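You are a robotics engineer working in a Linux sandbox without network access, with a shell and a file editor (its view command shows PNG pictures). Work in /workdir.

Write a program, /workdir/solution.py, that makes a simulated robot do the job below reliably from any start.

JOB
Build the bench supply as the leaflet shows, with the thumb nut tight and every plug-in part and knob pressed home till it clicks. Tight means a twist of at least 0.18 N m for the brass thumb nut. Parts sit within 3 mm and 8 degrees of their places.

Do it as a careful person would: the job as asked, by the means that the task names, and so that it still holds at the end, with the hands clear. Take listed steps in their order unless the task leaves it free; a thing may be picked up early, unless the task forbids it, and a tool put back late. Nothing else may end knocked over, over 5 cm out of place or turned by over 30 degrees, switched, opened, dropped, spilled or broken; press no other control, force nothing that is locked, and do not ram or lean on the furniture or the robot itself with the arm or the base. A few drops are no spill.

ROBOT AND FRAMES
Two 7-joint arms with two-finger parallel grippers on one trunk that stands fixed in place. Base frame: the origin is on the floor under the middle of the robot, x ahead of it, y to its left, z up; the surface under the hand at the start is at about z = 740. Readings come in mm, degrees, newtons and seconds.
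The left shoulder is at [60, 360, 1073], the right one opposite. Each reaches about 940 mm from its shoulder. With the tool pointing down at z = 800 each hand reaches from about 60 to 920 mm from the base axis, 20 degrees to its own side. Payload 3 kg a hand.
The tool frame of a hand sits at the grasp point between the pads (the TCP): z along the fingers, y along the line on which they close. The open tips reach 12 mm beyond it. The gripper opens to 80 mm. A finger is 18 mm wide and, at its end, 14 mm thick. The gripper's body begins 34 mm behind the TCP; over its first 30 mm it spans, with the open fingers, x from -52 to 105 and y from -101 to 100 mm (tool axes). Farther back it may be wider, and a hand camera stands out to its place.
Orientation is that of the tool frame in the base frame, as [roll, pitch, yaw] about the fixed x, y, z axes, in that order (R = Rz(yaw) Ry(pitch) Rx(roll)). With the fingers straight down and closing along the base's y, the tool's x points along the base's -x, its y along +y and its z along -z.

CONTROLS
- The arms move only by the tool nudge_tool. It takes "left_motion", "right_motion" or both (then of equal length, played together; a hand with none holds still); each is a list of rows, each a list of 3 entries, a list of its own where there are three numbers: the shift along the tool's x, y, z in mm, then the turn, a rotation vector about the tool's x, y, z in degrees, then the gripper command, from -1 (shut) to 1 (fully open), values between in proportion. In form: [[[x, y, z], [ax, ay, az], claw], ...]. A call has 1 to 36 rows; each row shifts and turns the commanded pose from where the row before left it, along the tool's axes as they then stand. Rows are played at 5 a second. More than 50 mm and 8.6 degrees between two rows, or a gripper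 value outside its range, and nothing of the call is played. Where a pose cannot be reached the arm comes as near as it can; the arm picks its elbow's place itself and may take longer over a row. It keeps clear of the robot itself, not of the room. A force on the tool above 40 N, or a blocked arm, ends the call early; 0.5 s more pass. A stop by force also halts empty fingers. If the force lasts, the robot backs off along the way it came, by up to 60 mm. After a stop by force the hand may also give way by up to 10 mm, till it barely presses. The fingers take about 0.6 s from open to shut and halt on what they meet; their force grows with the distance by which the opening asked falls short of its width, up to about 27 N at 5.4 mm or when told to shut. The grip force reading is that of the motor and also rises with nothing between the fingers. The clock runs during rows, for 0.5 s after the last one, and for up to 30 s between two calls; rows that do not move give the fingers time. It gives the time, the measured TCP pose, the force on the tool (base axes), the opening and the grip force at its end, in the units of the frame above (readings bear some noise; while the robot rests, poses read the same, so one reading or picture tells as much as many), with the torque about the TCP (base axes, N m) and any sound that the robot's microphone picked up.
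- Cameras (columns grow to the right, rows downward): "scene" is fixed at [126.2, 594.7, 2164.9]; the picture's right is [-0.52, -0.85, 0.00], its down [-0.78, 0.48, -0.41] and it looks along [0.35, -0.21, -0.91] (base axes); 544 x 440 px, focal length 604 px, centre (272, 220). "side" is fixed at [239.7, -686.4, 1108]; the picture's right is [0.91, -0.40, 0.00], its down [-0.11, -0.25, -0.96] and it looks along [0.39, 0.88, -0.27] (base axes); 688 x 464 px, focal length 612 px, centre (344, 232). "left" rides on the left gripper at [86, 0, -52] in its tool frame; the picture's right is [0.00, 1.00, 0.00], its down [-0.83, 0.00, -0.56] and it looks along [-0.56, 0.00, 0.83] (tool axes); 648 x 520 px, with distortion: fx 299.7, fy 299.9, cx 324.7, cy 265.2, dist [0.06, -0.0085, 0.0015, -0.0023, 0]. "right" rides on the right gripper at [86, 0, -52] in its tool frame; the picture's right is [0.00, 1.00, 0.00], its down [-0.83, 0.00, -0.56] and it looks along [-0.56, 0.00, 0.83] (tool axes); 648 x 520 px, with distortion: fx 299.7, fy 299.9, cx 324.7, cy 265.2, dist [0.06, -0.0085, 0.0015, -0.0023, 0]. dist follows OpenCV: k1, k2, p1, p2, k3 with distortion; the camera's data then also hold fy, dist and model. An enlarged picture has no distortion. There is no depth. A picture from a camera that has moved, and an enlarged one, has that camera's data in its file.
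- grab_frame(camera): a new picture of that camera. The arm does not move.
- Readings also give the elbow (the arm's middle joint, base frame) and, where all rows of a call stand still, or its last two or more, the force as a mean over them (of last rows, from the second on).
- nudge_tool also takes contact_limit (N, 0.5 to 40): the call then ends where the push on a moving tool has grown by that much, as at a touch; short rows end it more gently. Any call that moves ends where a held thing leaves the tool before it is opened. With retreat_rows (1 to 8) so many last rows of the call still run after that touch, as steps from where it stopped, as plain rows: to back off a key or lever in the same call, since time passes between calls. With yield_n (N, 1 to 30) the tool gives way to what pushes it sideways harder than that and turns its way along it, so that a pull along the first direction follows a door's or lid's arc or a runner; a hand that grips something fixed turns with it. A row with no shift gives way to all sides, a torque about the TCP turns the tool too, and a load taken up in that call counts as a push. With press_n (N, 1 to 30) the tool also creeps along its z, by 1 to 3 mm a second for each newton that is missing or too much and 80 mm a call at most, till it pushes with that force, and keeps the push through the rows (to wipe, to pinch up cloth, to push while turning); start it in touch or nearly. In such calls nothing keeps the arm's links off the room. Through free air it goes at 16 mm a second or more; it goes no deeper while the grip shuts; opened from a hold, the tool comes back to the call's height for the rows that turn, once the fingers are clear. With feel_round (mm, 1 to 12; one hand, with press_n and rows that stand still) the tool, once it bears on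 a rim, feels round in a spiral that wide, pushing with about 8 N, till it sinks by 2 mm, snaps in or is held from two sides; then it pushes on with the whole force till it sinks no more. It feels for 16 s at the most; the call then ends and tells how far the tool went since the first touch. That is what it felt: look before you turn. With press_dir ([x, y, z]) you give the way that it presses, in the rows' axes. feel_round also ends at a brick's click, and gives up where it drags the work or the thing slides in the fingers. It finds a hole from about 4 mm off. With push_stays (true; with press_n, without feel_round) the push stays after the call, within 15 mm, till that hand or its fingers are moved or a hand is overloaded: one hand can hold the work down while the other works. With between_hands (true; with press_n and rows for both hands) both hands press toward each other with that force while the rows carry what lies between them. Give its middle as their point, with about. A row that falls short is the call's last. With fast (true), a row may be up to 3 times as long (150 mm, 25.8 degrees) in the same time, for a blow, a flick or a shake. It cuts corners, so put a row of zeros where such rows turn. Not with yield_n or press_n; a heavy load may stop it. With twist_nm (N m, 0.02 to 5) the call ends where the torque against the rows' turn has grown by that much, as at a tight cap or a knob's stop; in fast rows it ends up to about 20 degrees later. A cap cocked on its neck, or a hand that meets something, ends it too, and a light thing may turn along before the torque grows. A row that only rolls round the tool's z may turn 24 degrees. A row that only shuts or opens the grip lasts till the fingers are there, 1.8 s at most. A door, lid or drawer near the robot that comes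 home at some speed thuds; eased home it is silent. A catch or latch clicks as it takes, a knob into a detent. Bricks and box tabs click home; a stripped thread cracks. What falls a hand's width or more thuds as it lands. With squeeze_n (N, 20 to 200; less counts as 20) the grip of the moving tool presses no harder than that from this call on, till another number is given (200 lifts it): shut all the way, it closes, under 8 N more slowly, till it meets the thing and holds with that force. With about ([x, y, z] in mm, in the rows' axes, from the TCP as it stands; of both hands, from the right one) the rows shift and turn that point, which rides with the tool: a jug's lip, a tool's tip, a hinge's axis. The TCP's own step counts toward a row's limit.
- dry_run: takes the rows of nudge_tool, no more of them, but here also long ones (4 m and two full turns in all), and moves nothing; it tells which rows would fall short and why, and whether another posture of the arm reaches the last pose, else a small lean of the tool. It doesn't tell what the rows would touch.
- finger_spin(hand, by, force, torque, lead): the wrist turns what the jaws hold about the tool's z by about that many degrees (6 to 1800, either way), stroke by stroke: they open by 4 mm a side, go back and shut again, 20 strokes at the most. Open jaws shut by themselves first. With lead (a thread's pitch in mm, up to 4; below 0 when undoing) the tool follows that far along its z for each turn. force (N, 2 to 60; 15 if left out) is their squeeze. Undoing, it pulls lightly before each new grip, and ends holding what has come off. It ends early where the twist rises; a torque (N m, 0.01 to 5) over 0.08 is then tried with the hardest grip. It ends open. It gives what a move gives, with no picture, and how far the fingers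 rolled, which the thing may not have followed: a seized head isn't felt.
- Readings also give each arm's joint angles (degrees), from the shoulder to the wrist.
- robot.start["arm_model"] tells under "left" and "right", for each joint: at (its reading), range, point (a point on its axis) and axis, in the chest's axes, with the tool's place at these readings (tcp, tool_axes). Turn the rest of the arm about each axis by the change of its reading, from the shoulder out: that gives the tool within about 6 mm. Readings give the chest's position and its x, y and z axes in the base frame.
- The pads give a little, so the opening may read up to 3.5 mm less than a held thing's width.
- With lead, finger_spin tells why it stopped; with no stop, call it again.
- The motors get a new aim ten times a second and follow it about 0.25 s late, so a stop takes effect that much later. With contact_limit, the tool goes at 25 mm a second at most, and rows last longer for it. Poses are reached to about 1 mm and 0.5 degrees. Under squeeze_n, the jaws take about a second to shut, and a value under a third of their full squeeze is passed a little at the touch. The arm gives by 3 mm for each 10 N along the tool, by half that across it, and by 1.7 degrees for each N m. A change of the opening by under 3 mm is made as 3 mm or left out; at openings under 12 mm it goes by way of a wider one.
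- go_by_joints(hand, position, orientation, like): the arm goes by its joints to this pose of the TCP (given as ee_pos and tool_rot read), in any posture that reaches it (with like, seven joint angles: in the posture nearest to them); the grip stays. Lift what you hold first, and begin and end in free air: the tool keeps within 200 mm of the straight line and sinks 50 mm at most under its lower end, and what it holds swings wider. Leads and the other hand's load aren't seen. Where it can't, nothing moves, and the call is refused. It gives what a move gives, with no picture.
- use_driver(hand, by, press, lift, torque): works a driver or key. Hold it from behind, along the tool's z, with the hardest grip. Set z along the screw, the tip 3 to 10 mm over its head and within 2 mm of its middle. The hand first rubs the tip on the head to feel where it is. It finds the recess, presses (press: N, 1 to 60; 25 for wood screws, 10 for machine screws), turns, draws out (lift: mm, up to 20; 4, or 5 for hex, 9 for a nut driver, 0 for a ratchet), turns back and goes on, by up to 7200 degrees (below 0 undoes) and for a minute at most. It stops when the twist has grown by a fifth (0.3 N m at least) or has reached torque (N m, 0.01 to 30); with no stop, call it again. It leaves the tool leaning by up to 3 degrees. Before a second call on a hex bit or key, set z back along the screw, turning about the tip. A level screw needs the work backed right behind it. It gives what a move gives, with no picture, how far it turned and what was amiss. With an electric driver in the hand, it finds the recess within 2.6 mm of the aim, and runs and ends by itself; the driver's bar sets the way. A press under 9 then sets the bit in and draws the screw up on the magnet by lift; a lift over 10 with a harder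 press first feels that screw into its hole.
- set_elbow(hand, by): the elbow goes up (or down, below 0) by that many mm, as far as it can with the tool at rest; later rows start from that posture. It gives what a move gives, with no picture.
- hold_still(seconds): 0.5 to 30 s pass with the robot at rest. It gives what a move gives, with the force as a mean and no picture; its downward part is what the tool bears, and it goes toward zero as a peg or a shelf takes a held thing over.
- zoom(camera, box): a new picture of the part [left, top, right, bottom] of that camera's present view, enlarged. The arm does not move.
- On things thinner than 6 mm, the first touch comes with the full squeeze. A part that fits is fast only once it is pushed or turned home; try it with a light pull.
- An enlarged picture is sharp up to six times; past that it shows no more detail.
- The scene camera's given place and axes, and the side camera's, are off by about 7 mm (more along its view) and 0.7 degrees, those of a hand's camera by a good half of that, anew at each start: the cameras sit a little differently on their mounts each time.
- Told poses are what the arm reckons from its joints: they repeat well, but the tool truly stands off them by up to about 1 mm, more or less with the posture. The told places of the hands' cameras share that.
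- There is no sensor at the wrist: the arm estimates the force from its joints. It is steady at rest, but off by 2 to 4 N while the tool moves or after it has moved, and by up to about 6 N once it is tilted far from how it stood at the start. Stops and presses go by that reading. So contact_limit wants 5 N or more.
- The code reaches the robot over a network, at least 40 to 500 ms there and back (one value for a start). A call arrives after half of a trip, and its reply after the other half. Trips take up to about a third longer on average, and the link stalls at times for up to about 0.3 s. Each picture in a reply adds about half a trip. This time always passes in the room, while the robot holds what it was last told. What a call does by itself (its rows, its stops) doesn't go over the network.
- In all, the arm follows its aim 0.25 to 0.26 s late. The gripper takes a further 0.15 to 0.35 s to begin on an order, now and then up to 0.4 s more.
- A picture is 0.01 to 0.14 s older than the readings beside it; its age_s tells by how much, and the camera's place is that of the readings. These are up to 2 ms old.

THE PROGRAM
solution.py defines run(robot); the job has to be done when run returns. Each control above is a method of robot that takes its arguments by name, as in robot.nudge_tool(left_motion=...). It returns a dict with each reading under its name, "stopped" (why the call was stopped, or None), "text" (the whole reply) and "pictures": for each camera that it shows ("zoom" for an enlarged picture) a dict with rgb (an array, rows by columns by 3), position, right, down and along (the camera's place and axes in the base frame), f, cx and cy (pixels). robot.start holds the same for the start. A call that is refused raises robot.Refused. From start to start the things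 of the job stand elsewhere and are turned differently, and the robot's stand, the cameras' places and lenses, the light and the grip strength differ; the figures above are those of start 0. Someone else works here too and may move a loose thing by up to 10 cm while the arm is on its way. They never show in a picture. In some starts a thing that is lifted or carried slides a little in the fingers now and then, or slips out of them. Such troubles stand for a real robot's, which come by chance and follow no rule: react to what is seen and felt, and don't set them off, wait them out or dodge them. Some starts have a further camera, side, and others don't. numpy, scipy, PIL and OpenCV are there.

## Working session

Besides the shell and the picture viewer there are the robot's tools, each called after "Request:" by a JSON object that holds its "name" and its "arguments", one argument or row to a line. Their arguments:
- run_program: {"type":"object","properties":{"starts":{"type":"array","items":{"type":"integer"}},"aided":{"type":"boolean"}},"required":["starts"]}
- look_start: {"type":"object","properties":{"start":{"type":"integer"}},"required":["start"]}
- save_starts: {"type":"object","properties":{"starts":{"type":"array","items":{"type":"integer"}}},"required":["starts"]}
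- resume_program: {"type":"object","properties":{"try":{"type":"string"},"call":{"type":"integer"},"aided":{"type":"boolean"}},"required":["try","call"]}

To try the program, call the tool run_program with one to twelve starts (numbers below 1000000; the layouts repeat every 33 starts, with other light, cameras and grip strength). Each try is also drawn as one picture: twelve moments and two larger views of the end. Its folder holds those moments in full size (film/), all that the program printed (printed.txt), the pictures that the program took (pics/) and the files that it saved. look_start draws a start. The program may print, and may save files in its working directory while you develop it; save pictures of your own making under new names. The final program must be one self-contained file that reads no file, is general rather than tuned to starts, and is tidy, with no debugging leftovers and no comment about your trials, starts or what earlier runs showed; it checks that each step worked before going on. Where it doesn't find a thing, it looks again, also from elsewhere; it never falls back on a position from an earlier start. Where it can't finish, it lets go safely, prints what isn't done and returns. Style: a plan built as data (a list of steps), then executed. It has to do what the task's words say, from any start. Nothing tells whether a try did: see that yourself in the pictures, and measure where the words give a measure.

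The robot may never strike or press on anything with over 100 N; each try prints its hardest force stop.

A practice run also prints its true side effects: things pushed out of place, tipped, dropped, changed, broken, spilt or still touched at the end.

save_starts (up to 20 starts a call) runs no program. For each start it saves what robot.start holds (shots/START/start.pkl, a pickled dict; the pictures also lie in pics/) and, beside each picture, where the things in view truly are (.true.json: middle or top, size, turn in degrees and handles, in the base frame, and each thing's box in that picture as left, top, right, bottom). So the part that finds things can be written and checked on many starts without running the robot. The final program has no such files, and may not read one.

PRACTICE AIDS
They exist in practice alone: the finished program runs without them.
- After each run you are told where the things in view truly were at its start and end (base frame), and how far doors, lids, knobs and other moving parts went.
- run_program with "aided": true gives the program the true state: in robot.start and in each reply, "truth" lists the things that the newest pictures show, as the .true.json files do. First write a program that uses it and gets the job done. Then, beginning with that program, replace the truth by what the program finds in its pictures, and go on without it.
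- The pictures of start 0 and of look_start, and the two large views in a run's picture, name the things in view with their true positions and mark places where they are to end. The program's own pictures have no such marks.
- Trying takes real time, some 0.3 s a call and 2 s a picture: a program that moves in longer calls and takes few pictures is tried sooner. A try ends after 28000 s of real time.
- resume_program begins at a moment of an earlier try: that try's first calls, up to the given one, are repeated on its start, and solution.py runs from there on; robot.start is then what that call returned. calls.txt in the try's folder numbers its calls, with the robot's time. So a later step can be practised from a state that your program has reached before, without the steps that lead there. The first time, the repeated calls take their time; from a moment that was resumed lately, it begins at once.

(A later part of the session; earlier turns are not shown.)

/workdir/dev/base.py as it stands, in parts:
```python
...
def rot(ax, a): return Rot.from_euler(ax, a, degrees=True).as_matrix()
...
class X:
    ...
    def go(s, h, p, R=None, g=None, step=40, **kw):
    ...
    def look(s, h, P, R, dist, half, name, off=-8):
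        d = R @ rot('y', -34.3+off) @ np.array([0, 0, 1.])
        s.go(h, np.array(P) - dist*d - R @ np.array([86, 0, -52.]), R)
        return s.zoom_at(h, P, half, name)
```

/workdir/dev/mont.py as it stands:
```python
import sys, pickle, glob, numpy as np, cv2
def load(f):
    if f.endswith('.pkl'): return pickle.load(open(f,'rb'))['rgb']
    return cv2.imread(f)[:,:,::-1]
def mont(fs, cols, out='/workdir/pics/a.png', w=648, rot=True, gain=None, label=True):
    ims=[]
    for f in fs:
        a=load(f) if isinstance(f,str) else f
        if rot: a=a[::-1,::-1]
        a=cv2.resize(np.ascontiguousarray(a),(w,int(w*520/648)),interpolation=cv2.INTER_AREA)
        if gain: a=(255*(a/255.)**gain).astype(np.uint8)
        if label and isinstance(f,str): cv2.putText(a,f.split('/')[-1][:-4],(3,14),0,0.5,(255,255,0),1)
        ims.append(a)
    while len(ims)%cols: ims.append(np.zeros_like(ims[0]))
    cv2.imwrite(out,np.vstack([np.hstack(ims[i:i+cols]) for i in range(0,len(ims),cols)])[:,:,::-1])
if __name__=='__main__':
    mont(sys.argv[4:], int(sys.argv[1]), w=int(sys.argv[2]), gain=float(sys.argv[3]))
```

View /workdir/pics/b.png

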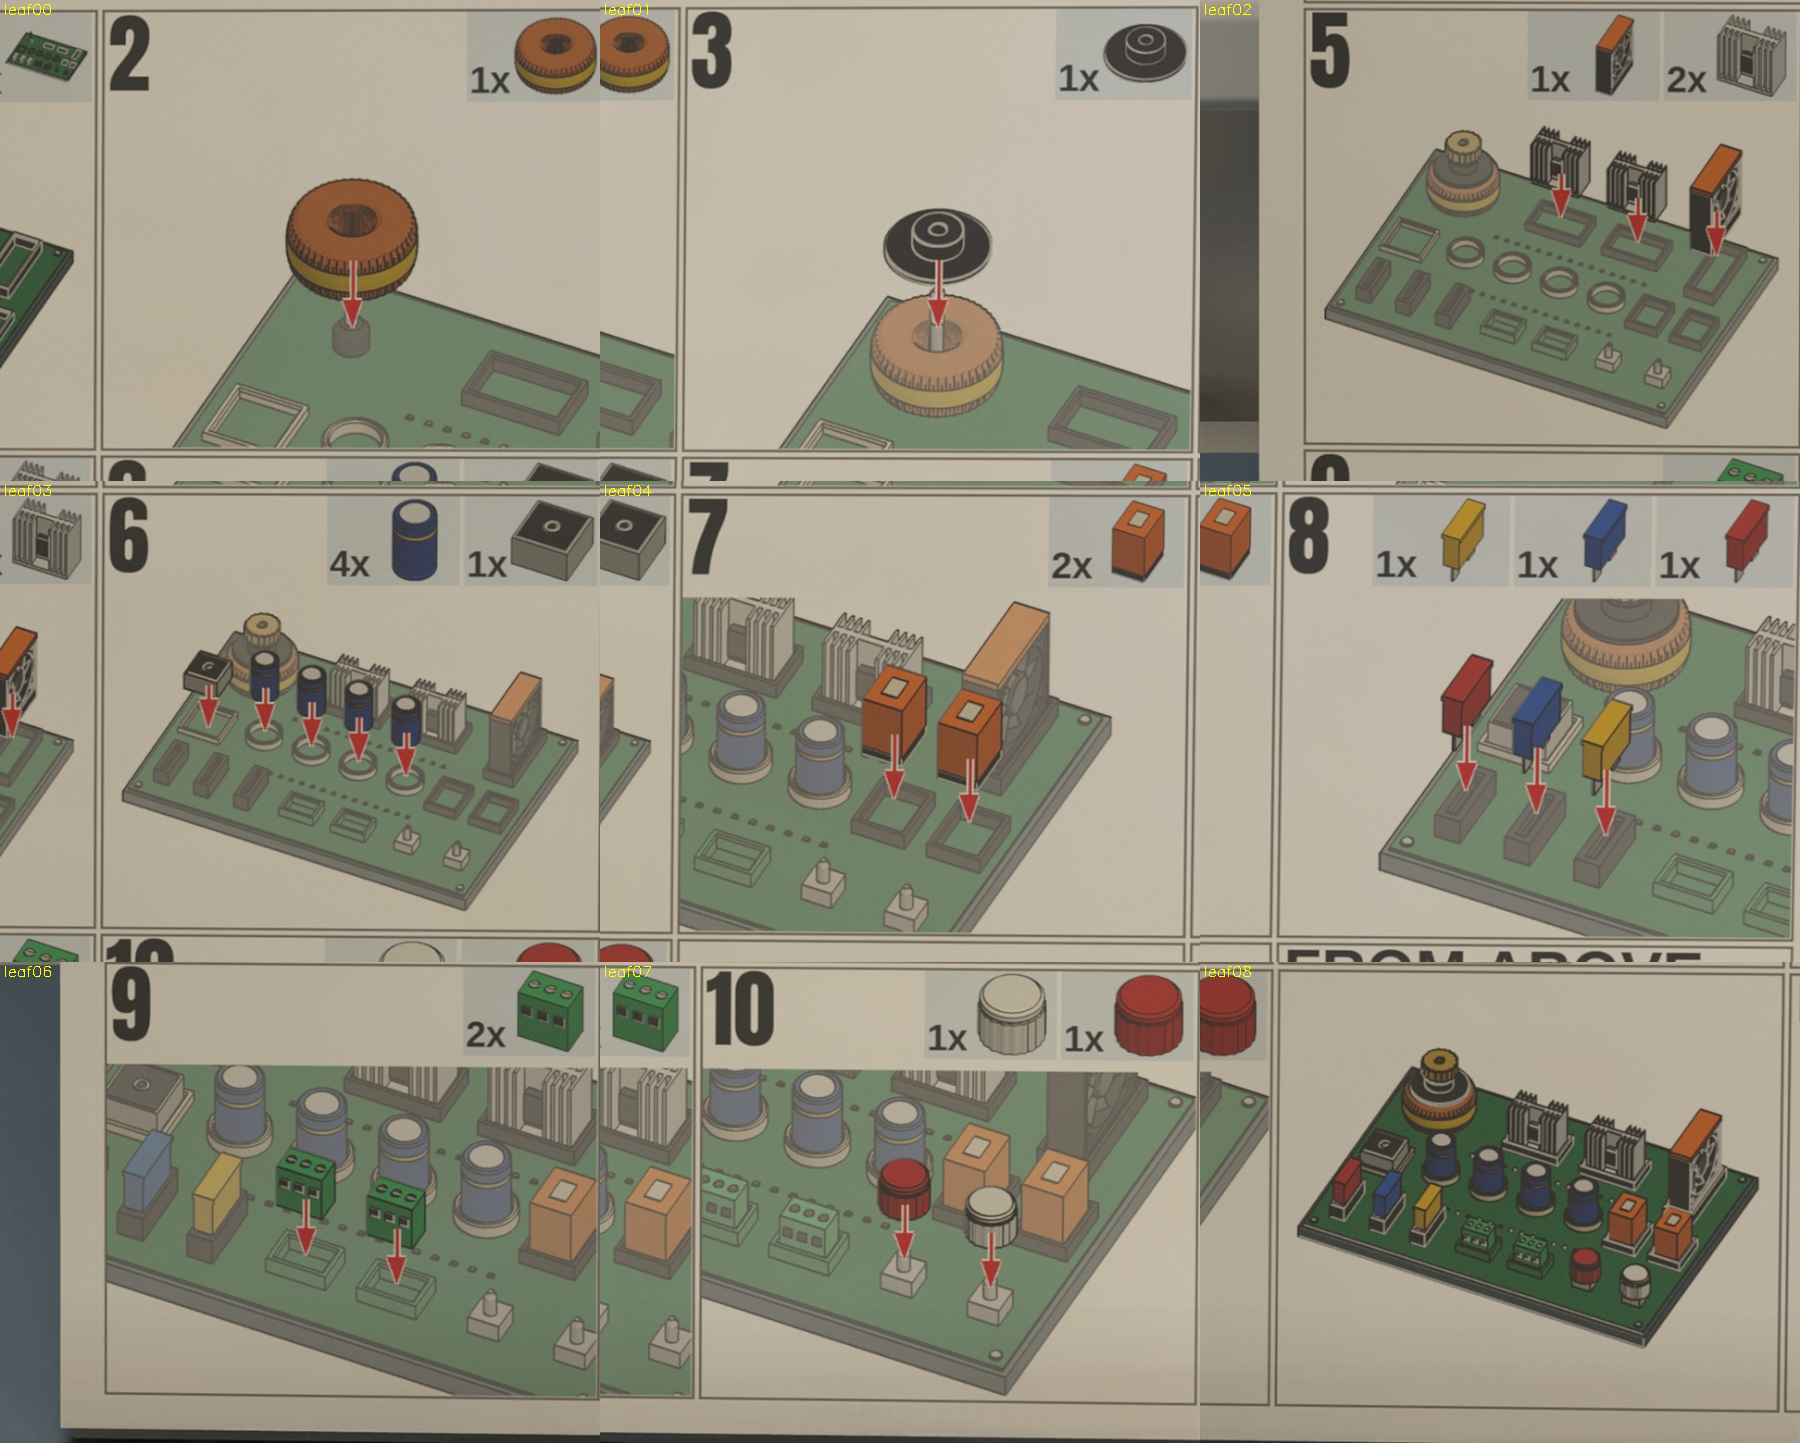

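View /workdir/pics/a.png

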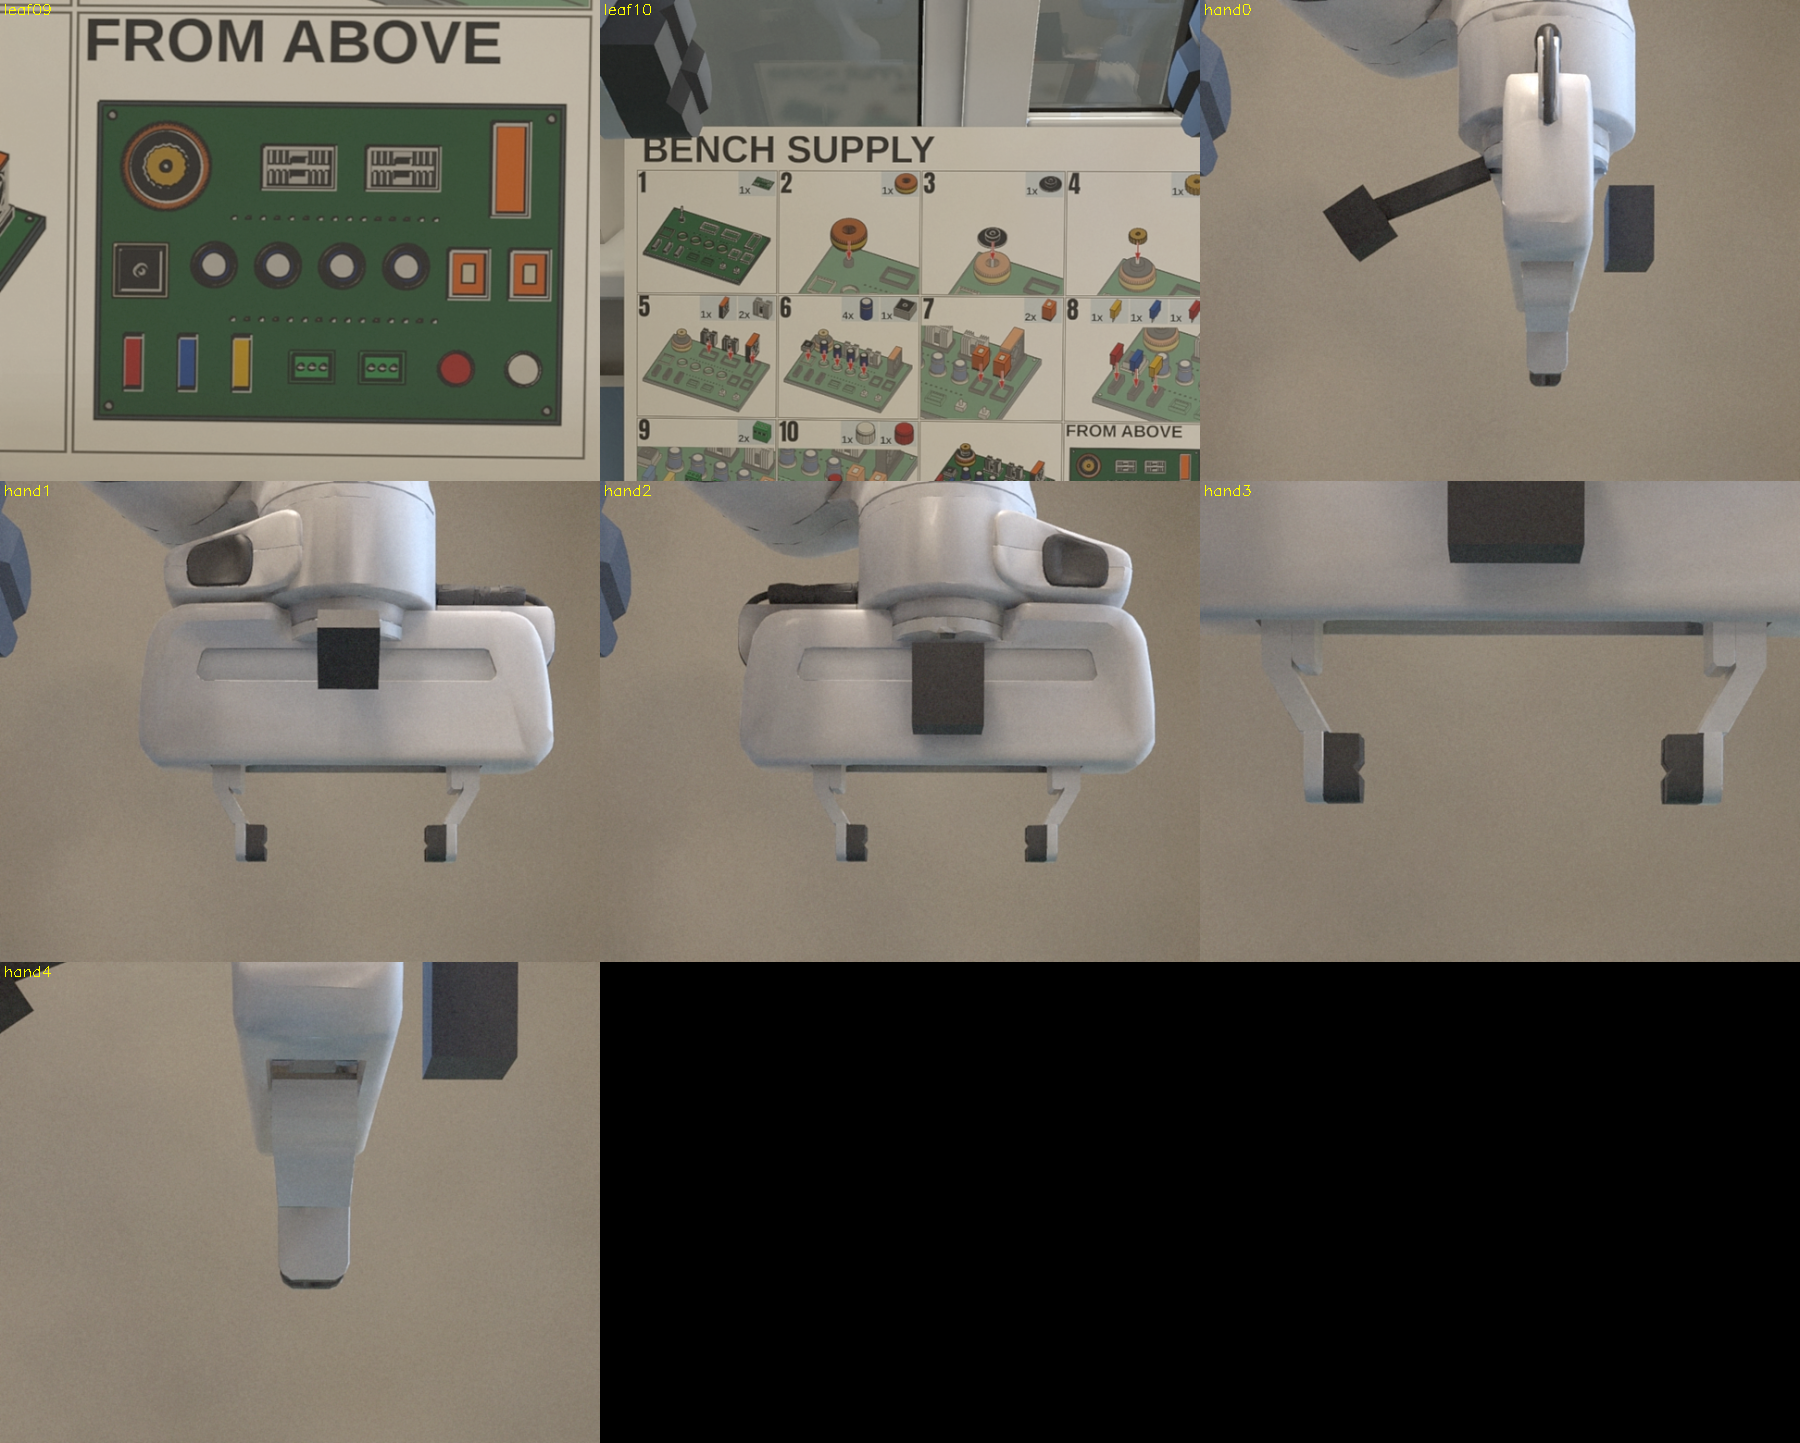

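```bash
cd /workdir; cat dev/base.py > solution.py; cat >> solution.py <<'EOF'
def run(robot):
    x = X(robot)
    x.show = lambda *a: None
    x.go('right', [450, -250, 1020], D)
    parts = [('ring',[762,639,766],45),('disc',[507,661,753],40),('nut',[673,688,747],30),('rect',[839,561,748],30),('cap',[655,486,763],30),('rfuse',[487,514,755],35),('bfuse',[472,187,745],35),('stand',[545,520,760],45)]
    for n,P,hf in parts:
        for k,(yaw,tilt) in enumerate(((0,40),(50,0),(-50,0))):
            if n in('rect','ring') and k==0: tilt=20
            p=x.look('left',P,rot('z',yaw)@rot('y',tilt)@D,190,hf,f'{n}{k}')
        print(n,[(t['name'][:8]) for t in p['truth'] or []])
    # board
    k=0
    for P,yaw,tilt,dist,hf in (([616,244,764],0,40,300,170),([616,244,764],70,20,300,170),([616,244,764],-70,20,300,170),([616,244,764],0,0,300,170),
          ([570,320,764],0,40,200,85),([570,170,764],0,40,200,85),([660,320,764],0,40,200,85),([660,170,764],0,40,200,85),
          ([570,320,764],40,0,200,85),([570,170,764],40,0,200,85),([660,320,764],40,0,200,85),([660,170,764],40,0,200,85),
          ([570,320,764],-40,0,200,85),([570,170,764],-40,0,200,85),([660,320,764],-40,0,200,85),([660,170,764],-40,0,200,85),
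          ([677,345,790],0,-15,200,45),([550,360,770],0,0,180,35),([550,150,770],0,0,180,35)):
        x.look('left',P,rot('z',yaw)@rot('y',tilt)@D,dist,hf,f'board{k:02d}'); k+=1
    x.go('left', [450, 450, 1020], D)
    parts = [('reg',[442,-42,751],40),('fan',[671,-48,761],55),('relay',[793,-188,750],35),('term',[800,-125,750],45),('knob',[580,-110,760],50)]
    for n,P,hf in parts:
        for k,(yaw,tilt) in enumerate(((0,30),(60,0),(-30,0))):
            p=x.look('right',P,rot('z',yaw)@rot('y',tilt)@D,190,hf,f'{n}{k}')
        print(n,[(t['name'][:8]) for t in p['truth'] or []])
    k=0
    for P,yaw,tilt,dist,hf in (([616,244,764],30,20,300,170),([616,244,764],90,0,300,170),([616,244,764],0,0,300,170)):
        x.look('right',P,rot('z',yaw)@rot('y',tilt)@D,dist,hf,f'rboard{k:02d}'); k+=1
EOF
```

```text
(no output)
```

Request:
{"name": "run_program", "arguments": {
  "starts": [0],
  "aided": true
}}

```text
start 0: the program ran to its end; ended at 192 s after 124 calls; force stops 0; side effects: none; picture: runs/005_start0/film.png
truly, at the start (base frame, mm): supply chassis middle [616.0, 244.0, 786.0], turned -90.0 degrees; ring transformer middle [762.0, 639.0, 766.0], turned -91.0 degrees; clamp disc middle [507.0, 661.0, 753.0], turned -36.0 degrees; brass thumb nut middle [673.0, 688.0, 747.0], turned -153.0 degrees; finned regulator middle [746.0, 296.0, 763.0], turned 84.0 degrees; finned regulator middle [442.0, -42.0, 751.0], turned -120.0 degrees; fan cassette middle [671.0, -48.0, 761.0], turned 102.0 degrees; square rectifier middle [839.0, 561.0, 748.0], turned 34.0 degrees; blue capacitor middle [577.0, 635.0, 763.0], turned 113.0 degrees; blue capacitor middle [435.0, 622.0, 751.0], turned -53.0 degrees; blue capacitor middle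 [614.0, 587.0, 763.0], turned 114.0 degrees; blue capacitor middle [655.0, 486.0, 763.0], turned -127.0 degrees; orange relay middle [819.0, -51.0, 750.0], turned -4.0 degrees; orange relay middle [793.0, -188.0, 750.0], turned 136.0 degrees; red blade fuse middle [487.0, 514.0, 755.0], turned -180.0 degrees; blue blade fuse middle [472.0, 187.0, 745.0], turned -68.0 degrees
truly, at the end (base frame, mm): supply chassis middle [616.0, 244.0, 786.0], turned -90.0 degrees; ring transformer middle [762.0, 639.0, 766.0], turned -91.0 degrees; clamp disc middle [507.0, 661.0, 753.0], turned -36.0 degrees; brass thumb nut middle [673.0, 688.0, 747.0], turned -153.0 degrees; finned regulator middle [746.0, 296.0, 763.0], turned 84.0 degrees; finned regulator middle [442.0, -42.0, 751.0], turned -120.0 degrees; fan cassette middle [671.0, -48.0, 761.0], turned 102.0 degrees; square rectifier middle [839.0, 561.0, 748.0], turned 34.0 degrees; blue capacitor middle [577.0, 635.0, 763.0], turned 113.0 degrees; blue capacitor middle [435.0, 622.0, 751.0], turned -53.0 degrees; blue capacitor middle [614.0, 587.0, 763.0], turned 114.0 degrees; blue capacitor middle [655.0, 486.0, 763.0], turned -127.0 degrees; orange relay middle [819.0, -51.0, 750.0], turned -4.0 degrees; orange relay middle [793.0, -188.0, 750.0], turned 136.0 degrees; red blade fuse middle [487.0, 514.0, 755.0], turned -180.0 degrees; blue blade fuse middle [472.0, 187.0, 745.0], turned -68.0 degrees
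r', 'fan cass', 'square r', 'blue cap', 'blue cap', 'blue cap', 'blue cap', 'orange r', 'orange r', 'red blad', 'blue bla']
disc ['supply c', 'ring tra', 'clamp di', 'brass th', 'finned r', 'finned r', 'fan cass', 'square r', 'blue cap', 'blue cap', 'blue cap', 'blue cap', 'orange r', 'orange r', 'red blad', 'blue bla']
nut ['supply c', 'ring tra', 'clamp di', 'brass th', 'finned r', 'finned r', 'fan cass', 'square r', 'blue cap', 'blue cap', 'blue cap', 'blue cap', 'orange r', 'orange r', 'red blad', 'blue bla']
rect ['supply c', 'ring tra', 'clamp di', 'brass th', 'finned r', 'finned r', 'fan cass', 'square r', 'blue cap', 'blue cap', 'blue cap', 'blue cap', 'orange r', 'orange r', 'red blad', 'blue bla']
cap ['supply c', 'ring tra', 'clamp di', 'brass th', 'finned r', 'finned r', 'fan cass', 'square r', 'blue cap', 'blue cap', 'blue cap', 'blue cap', 'orange r', 'orange r', 'red blad', 'blue bla']
rfuse ['supply c', 'ring tra', 'clamp di', 'brass th', 'finned r', 'finned r', 'fan cass', 'square r', 'blue cap', 'blue cap', 'blue cap', 'blue cap', 'orange r', 'orange r', 'red blad', 'blue bla']
bfuse ['supply c', 'ring tra', 'clamp di', 'brass th', 'finned r', 'finned r', 'fan cass', 'square r', 'blue cap', 'blue cap', 'blue cap', 'blue cap', 'orange r', 'orange r', 'red blad', 'blue bla']
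stand ['supply c', 'ring tra', 'clamp di', 'brass th', 'finned r', 'finned r', 'fan cass', 'square r', 'blue cap', 'blue cap', 'blue cap', 'blue cap', 'orange r', 'orange r', 'red blad', 'blue bla']
reg ['supply c', 'ring tra', 'clamp di', 'brass th', 'finned r', 'finned r', 'fan cass', 'square r', 'blue cap', 'blue cap', 'blue cap', 'blue cap', 'orange r', 'orange r', 'red blad', 'blue bla']
fan ['supply c', 'ring tra', 'clamp di', 'brass th', 'finned r', 'finned r', 'fan cass', 'square r', 'blue cap', 'blue cap', 'blue cap', 'blue cap', 'orange r', 'orange r', 'red blad', 'blue bla']
relay ['supply c', 'ring tra', 'clamp di', 'brass th', 'finned r', 'finned r', 'fan cass', 'square r', 'blue cap', 'blue cap', 'blue cap', 'blue cap', 'orange r', 'orange r', 'red blad', 'blue bla']
term ['supply c', 'ring tra', 'clamp di', 'brass th', 'finned r', 'finned r', 'fan cass', 'square r', 'blue cap', 'blue cap', 'blue cap', 'blue cap', 'orange r', 'orange r', 'red blad', 'blue bla']
knob ['supply c', 'ring tra', 'clamp di', 'brass th', 'finned r', 'finned r', 'fan cass', 'square r', 'blue cap', 'blue cap', 'blue cap', 'blue cap', 'orange r', 'orange r', 'red blad', 'blue bla']
```

```bash
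cd /workdir; R=$(ls -d runs/* | tail -1); python3 dev/mont.py 4 480 0.7 $R/{ring,disc,nut,rect}?.pkl; cp pics/a.png pics/b.png; python3 dev/mont.py 4 480 0.7 $R/{cap,rfuse,bfuse,stand}?.pkl; cp pics/a.png pics/c.png;  python3 dev/mont.py 4 480 0.7 $R/{reg,fan,relay,term,knob}?.pkl
```

```text
(no output)
```

View /workdir/pics/b.png

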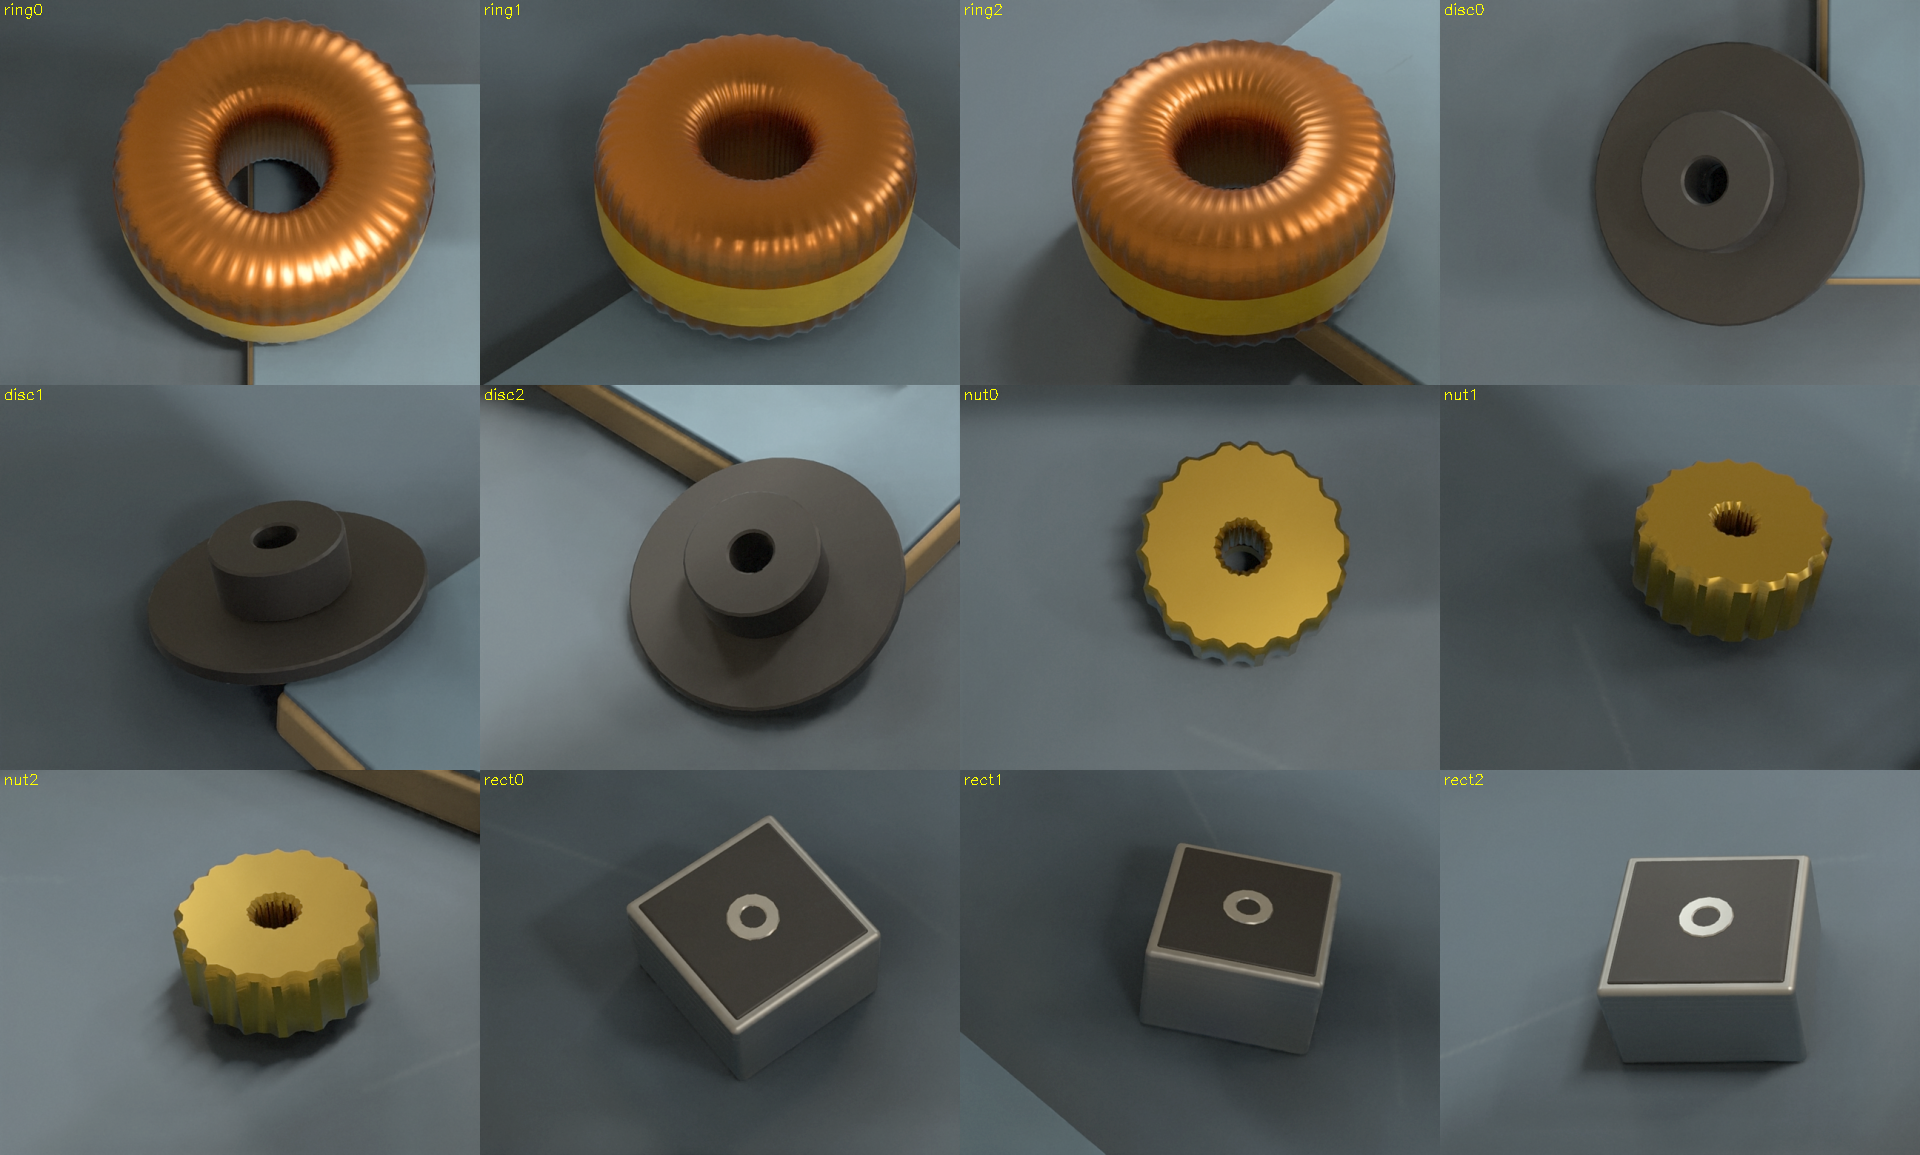

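View /workdir/pics/c.png

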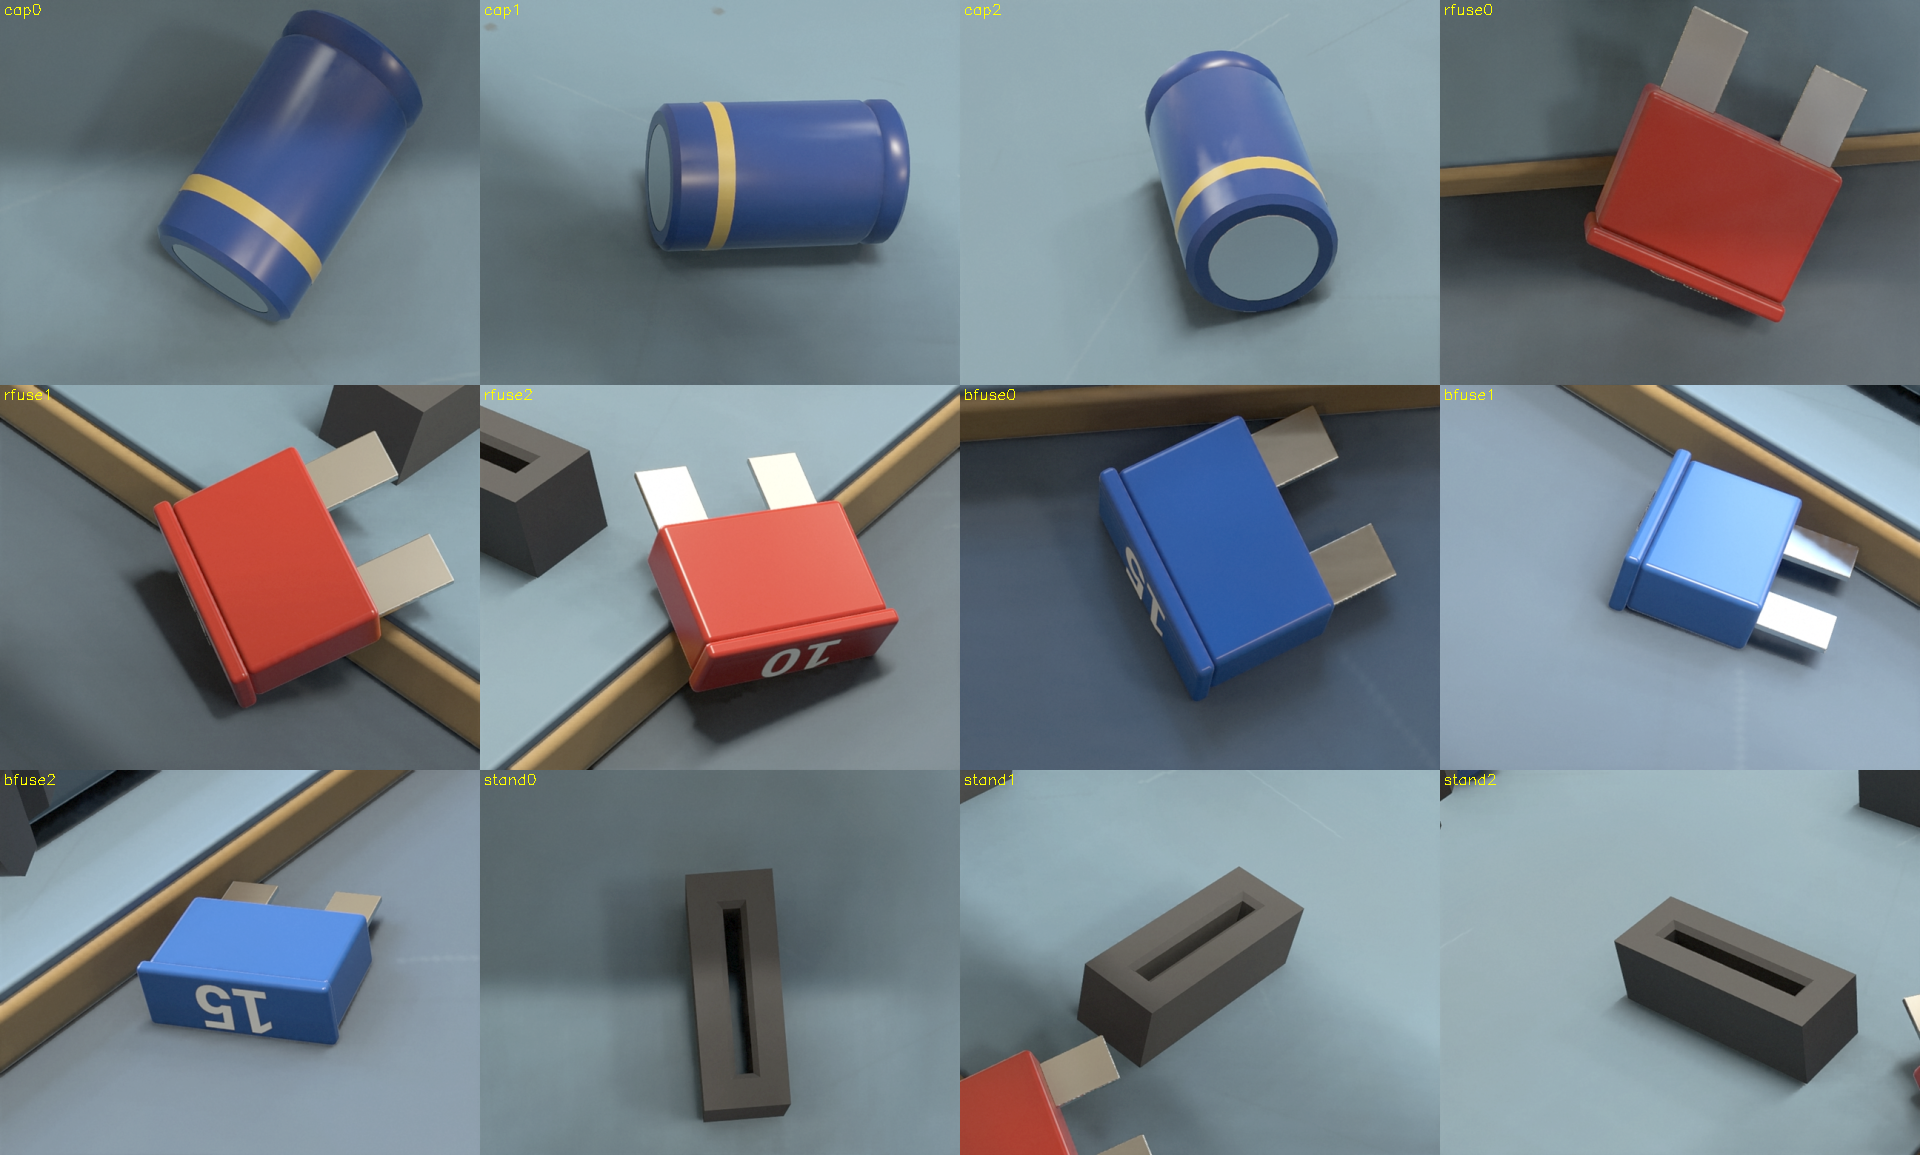

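View /workdir/pics/a.png

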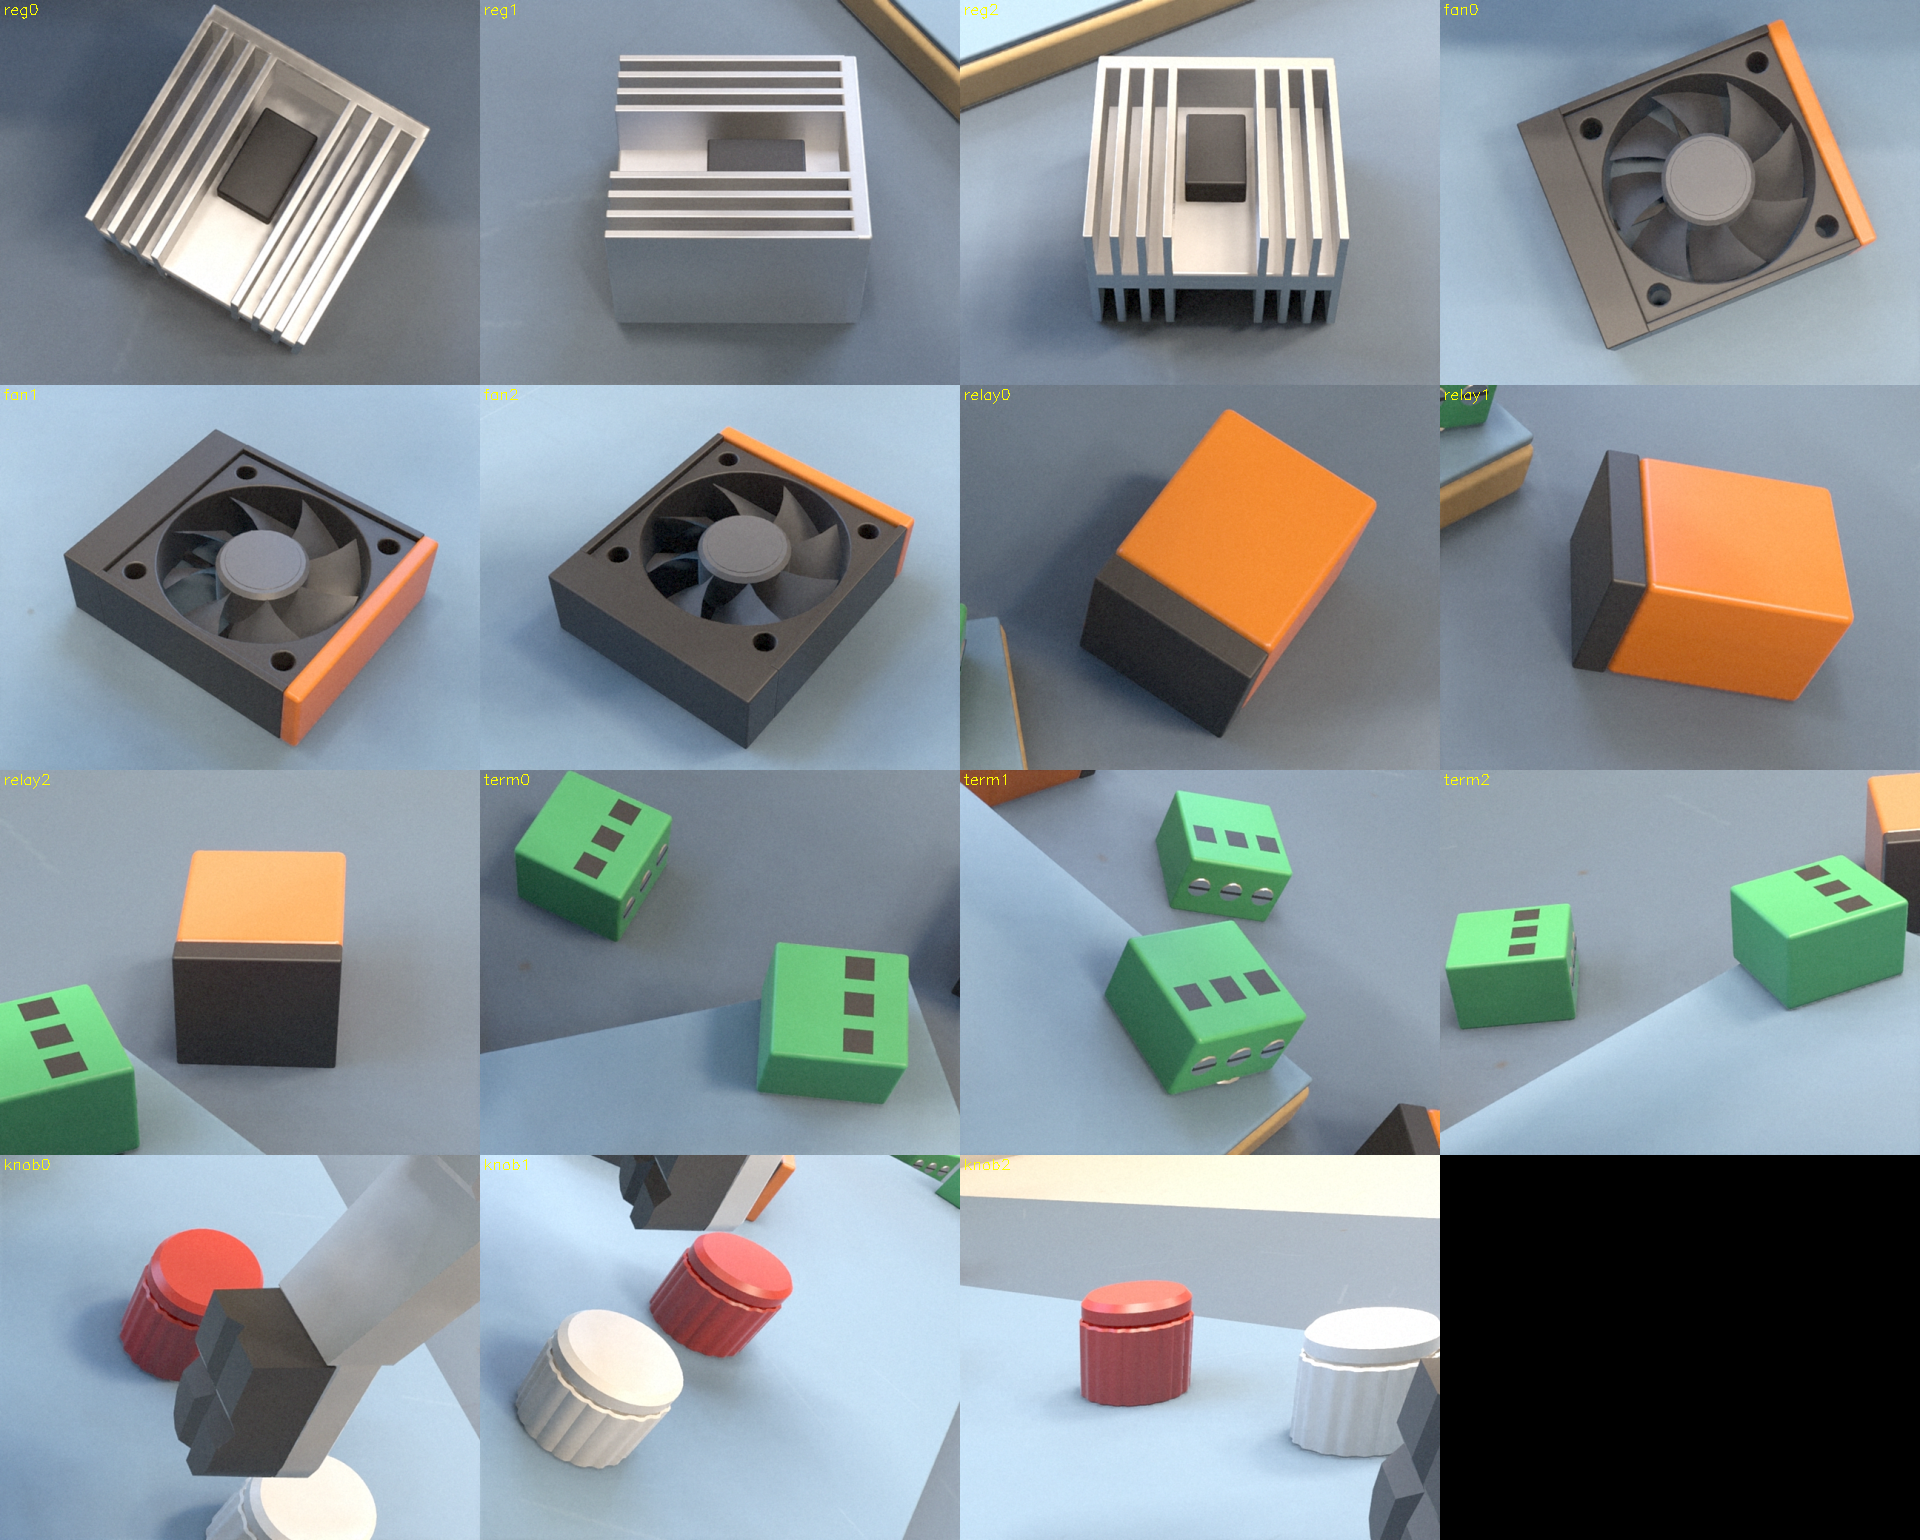

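```bash
cd /workdir; R=runs/005_start0; python3 dev/mont.py 3 648 0.6 $R/board{00,04,05,06,07,08,16,17,18}.pkl
```

```text
(no output)
```

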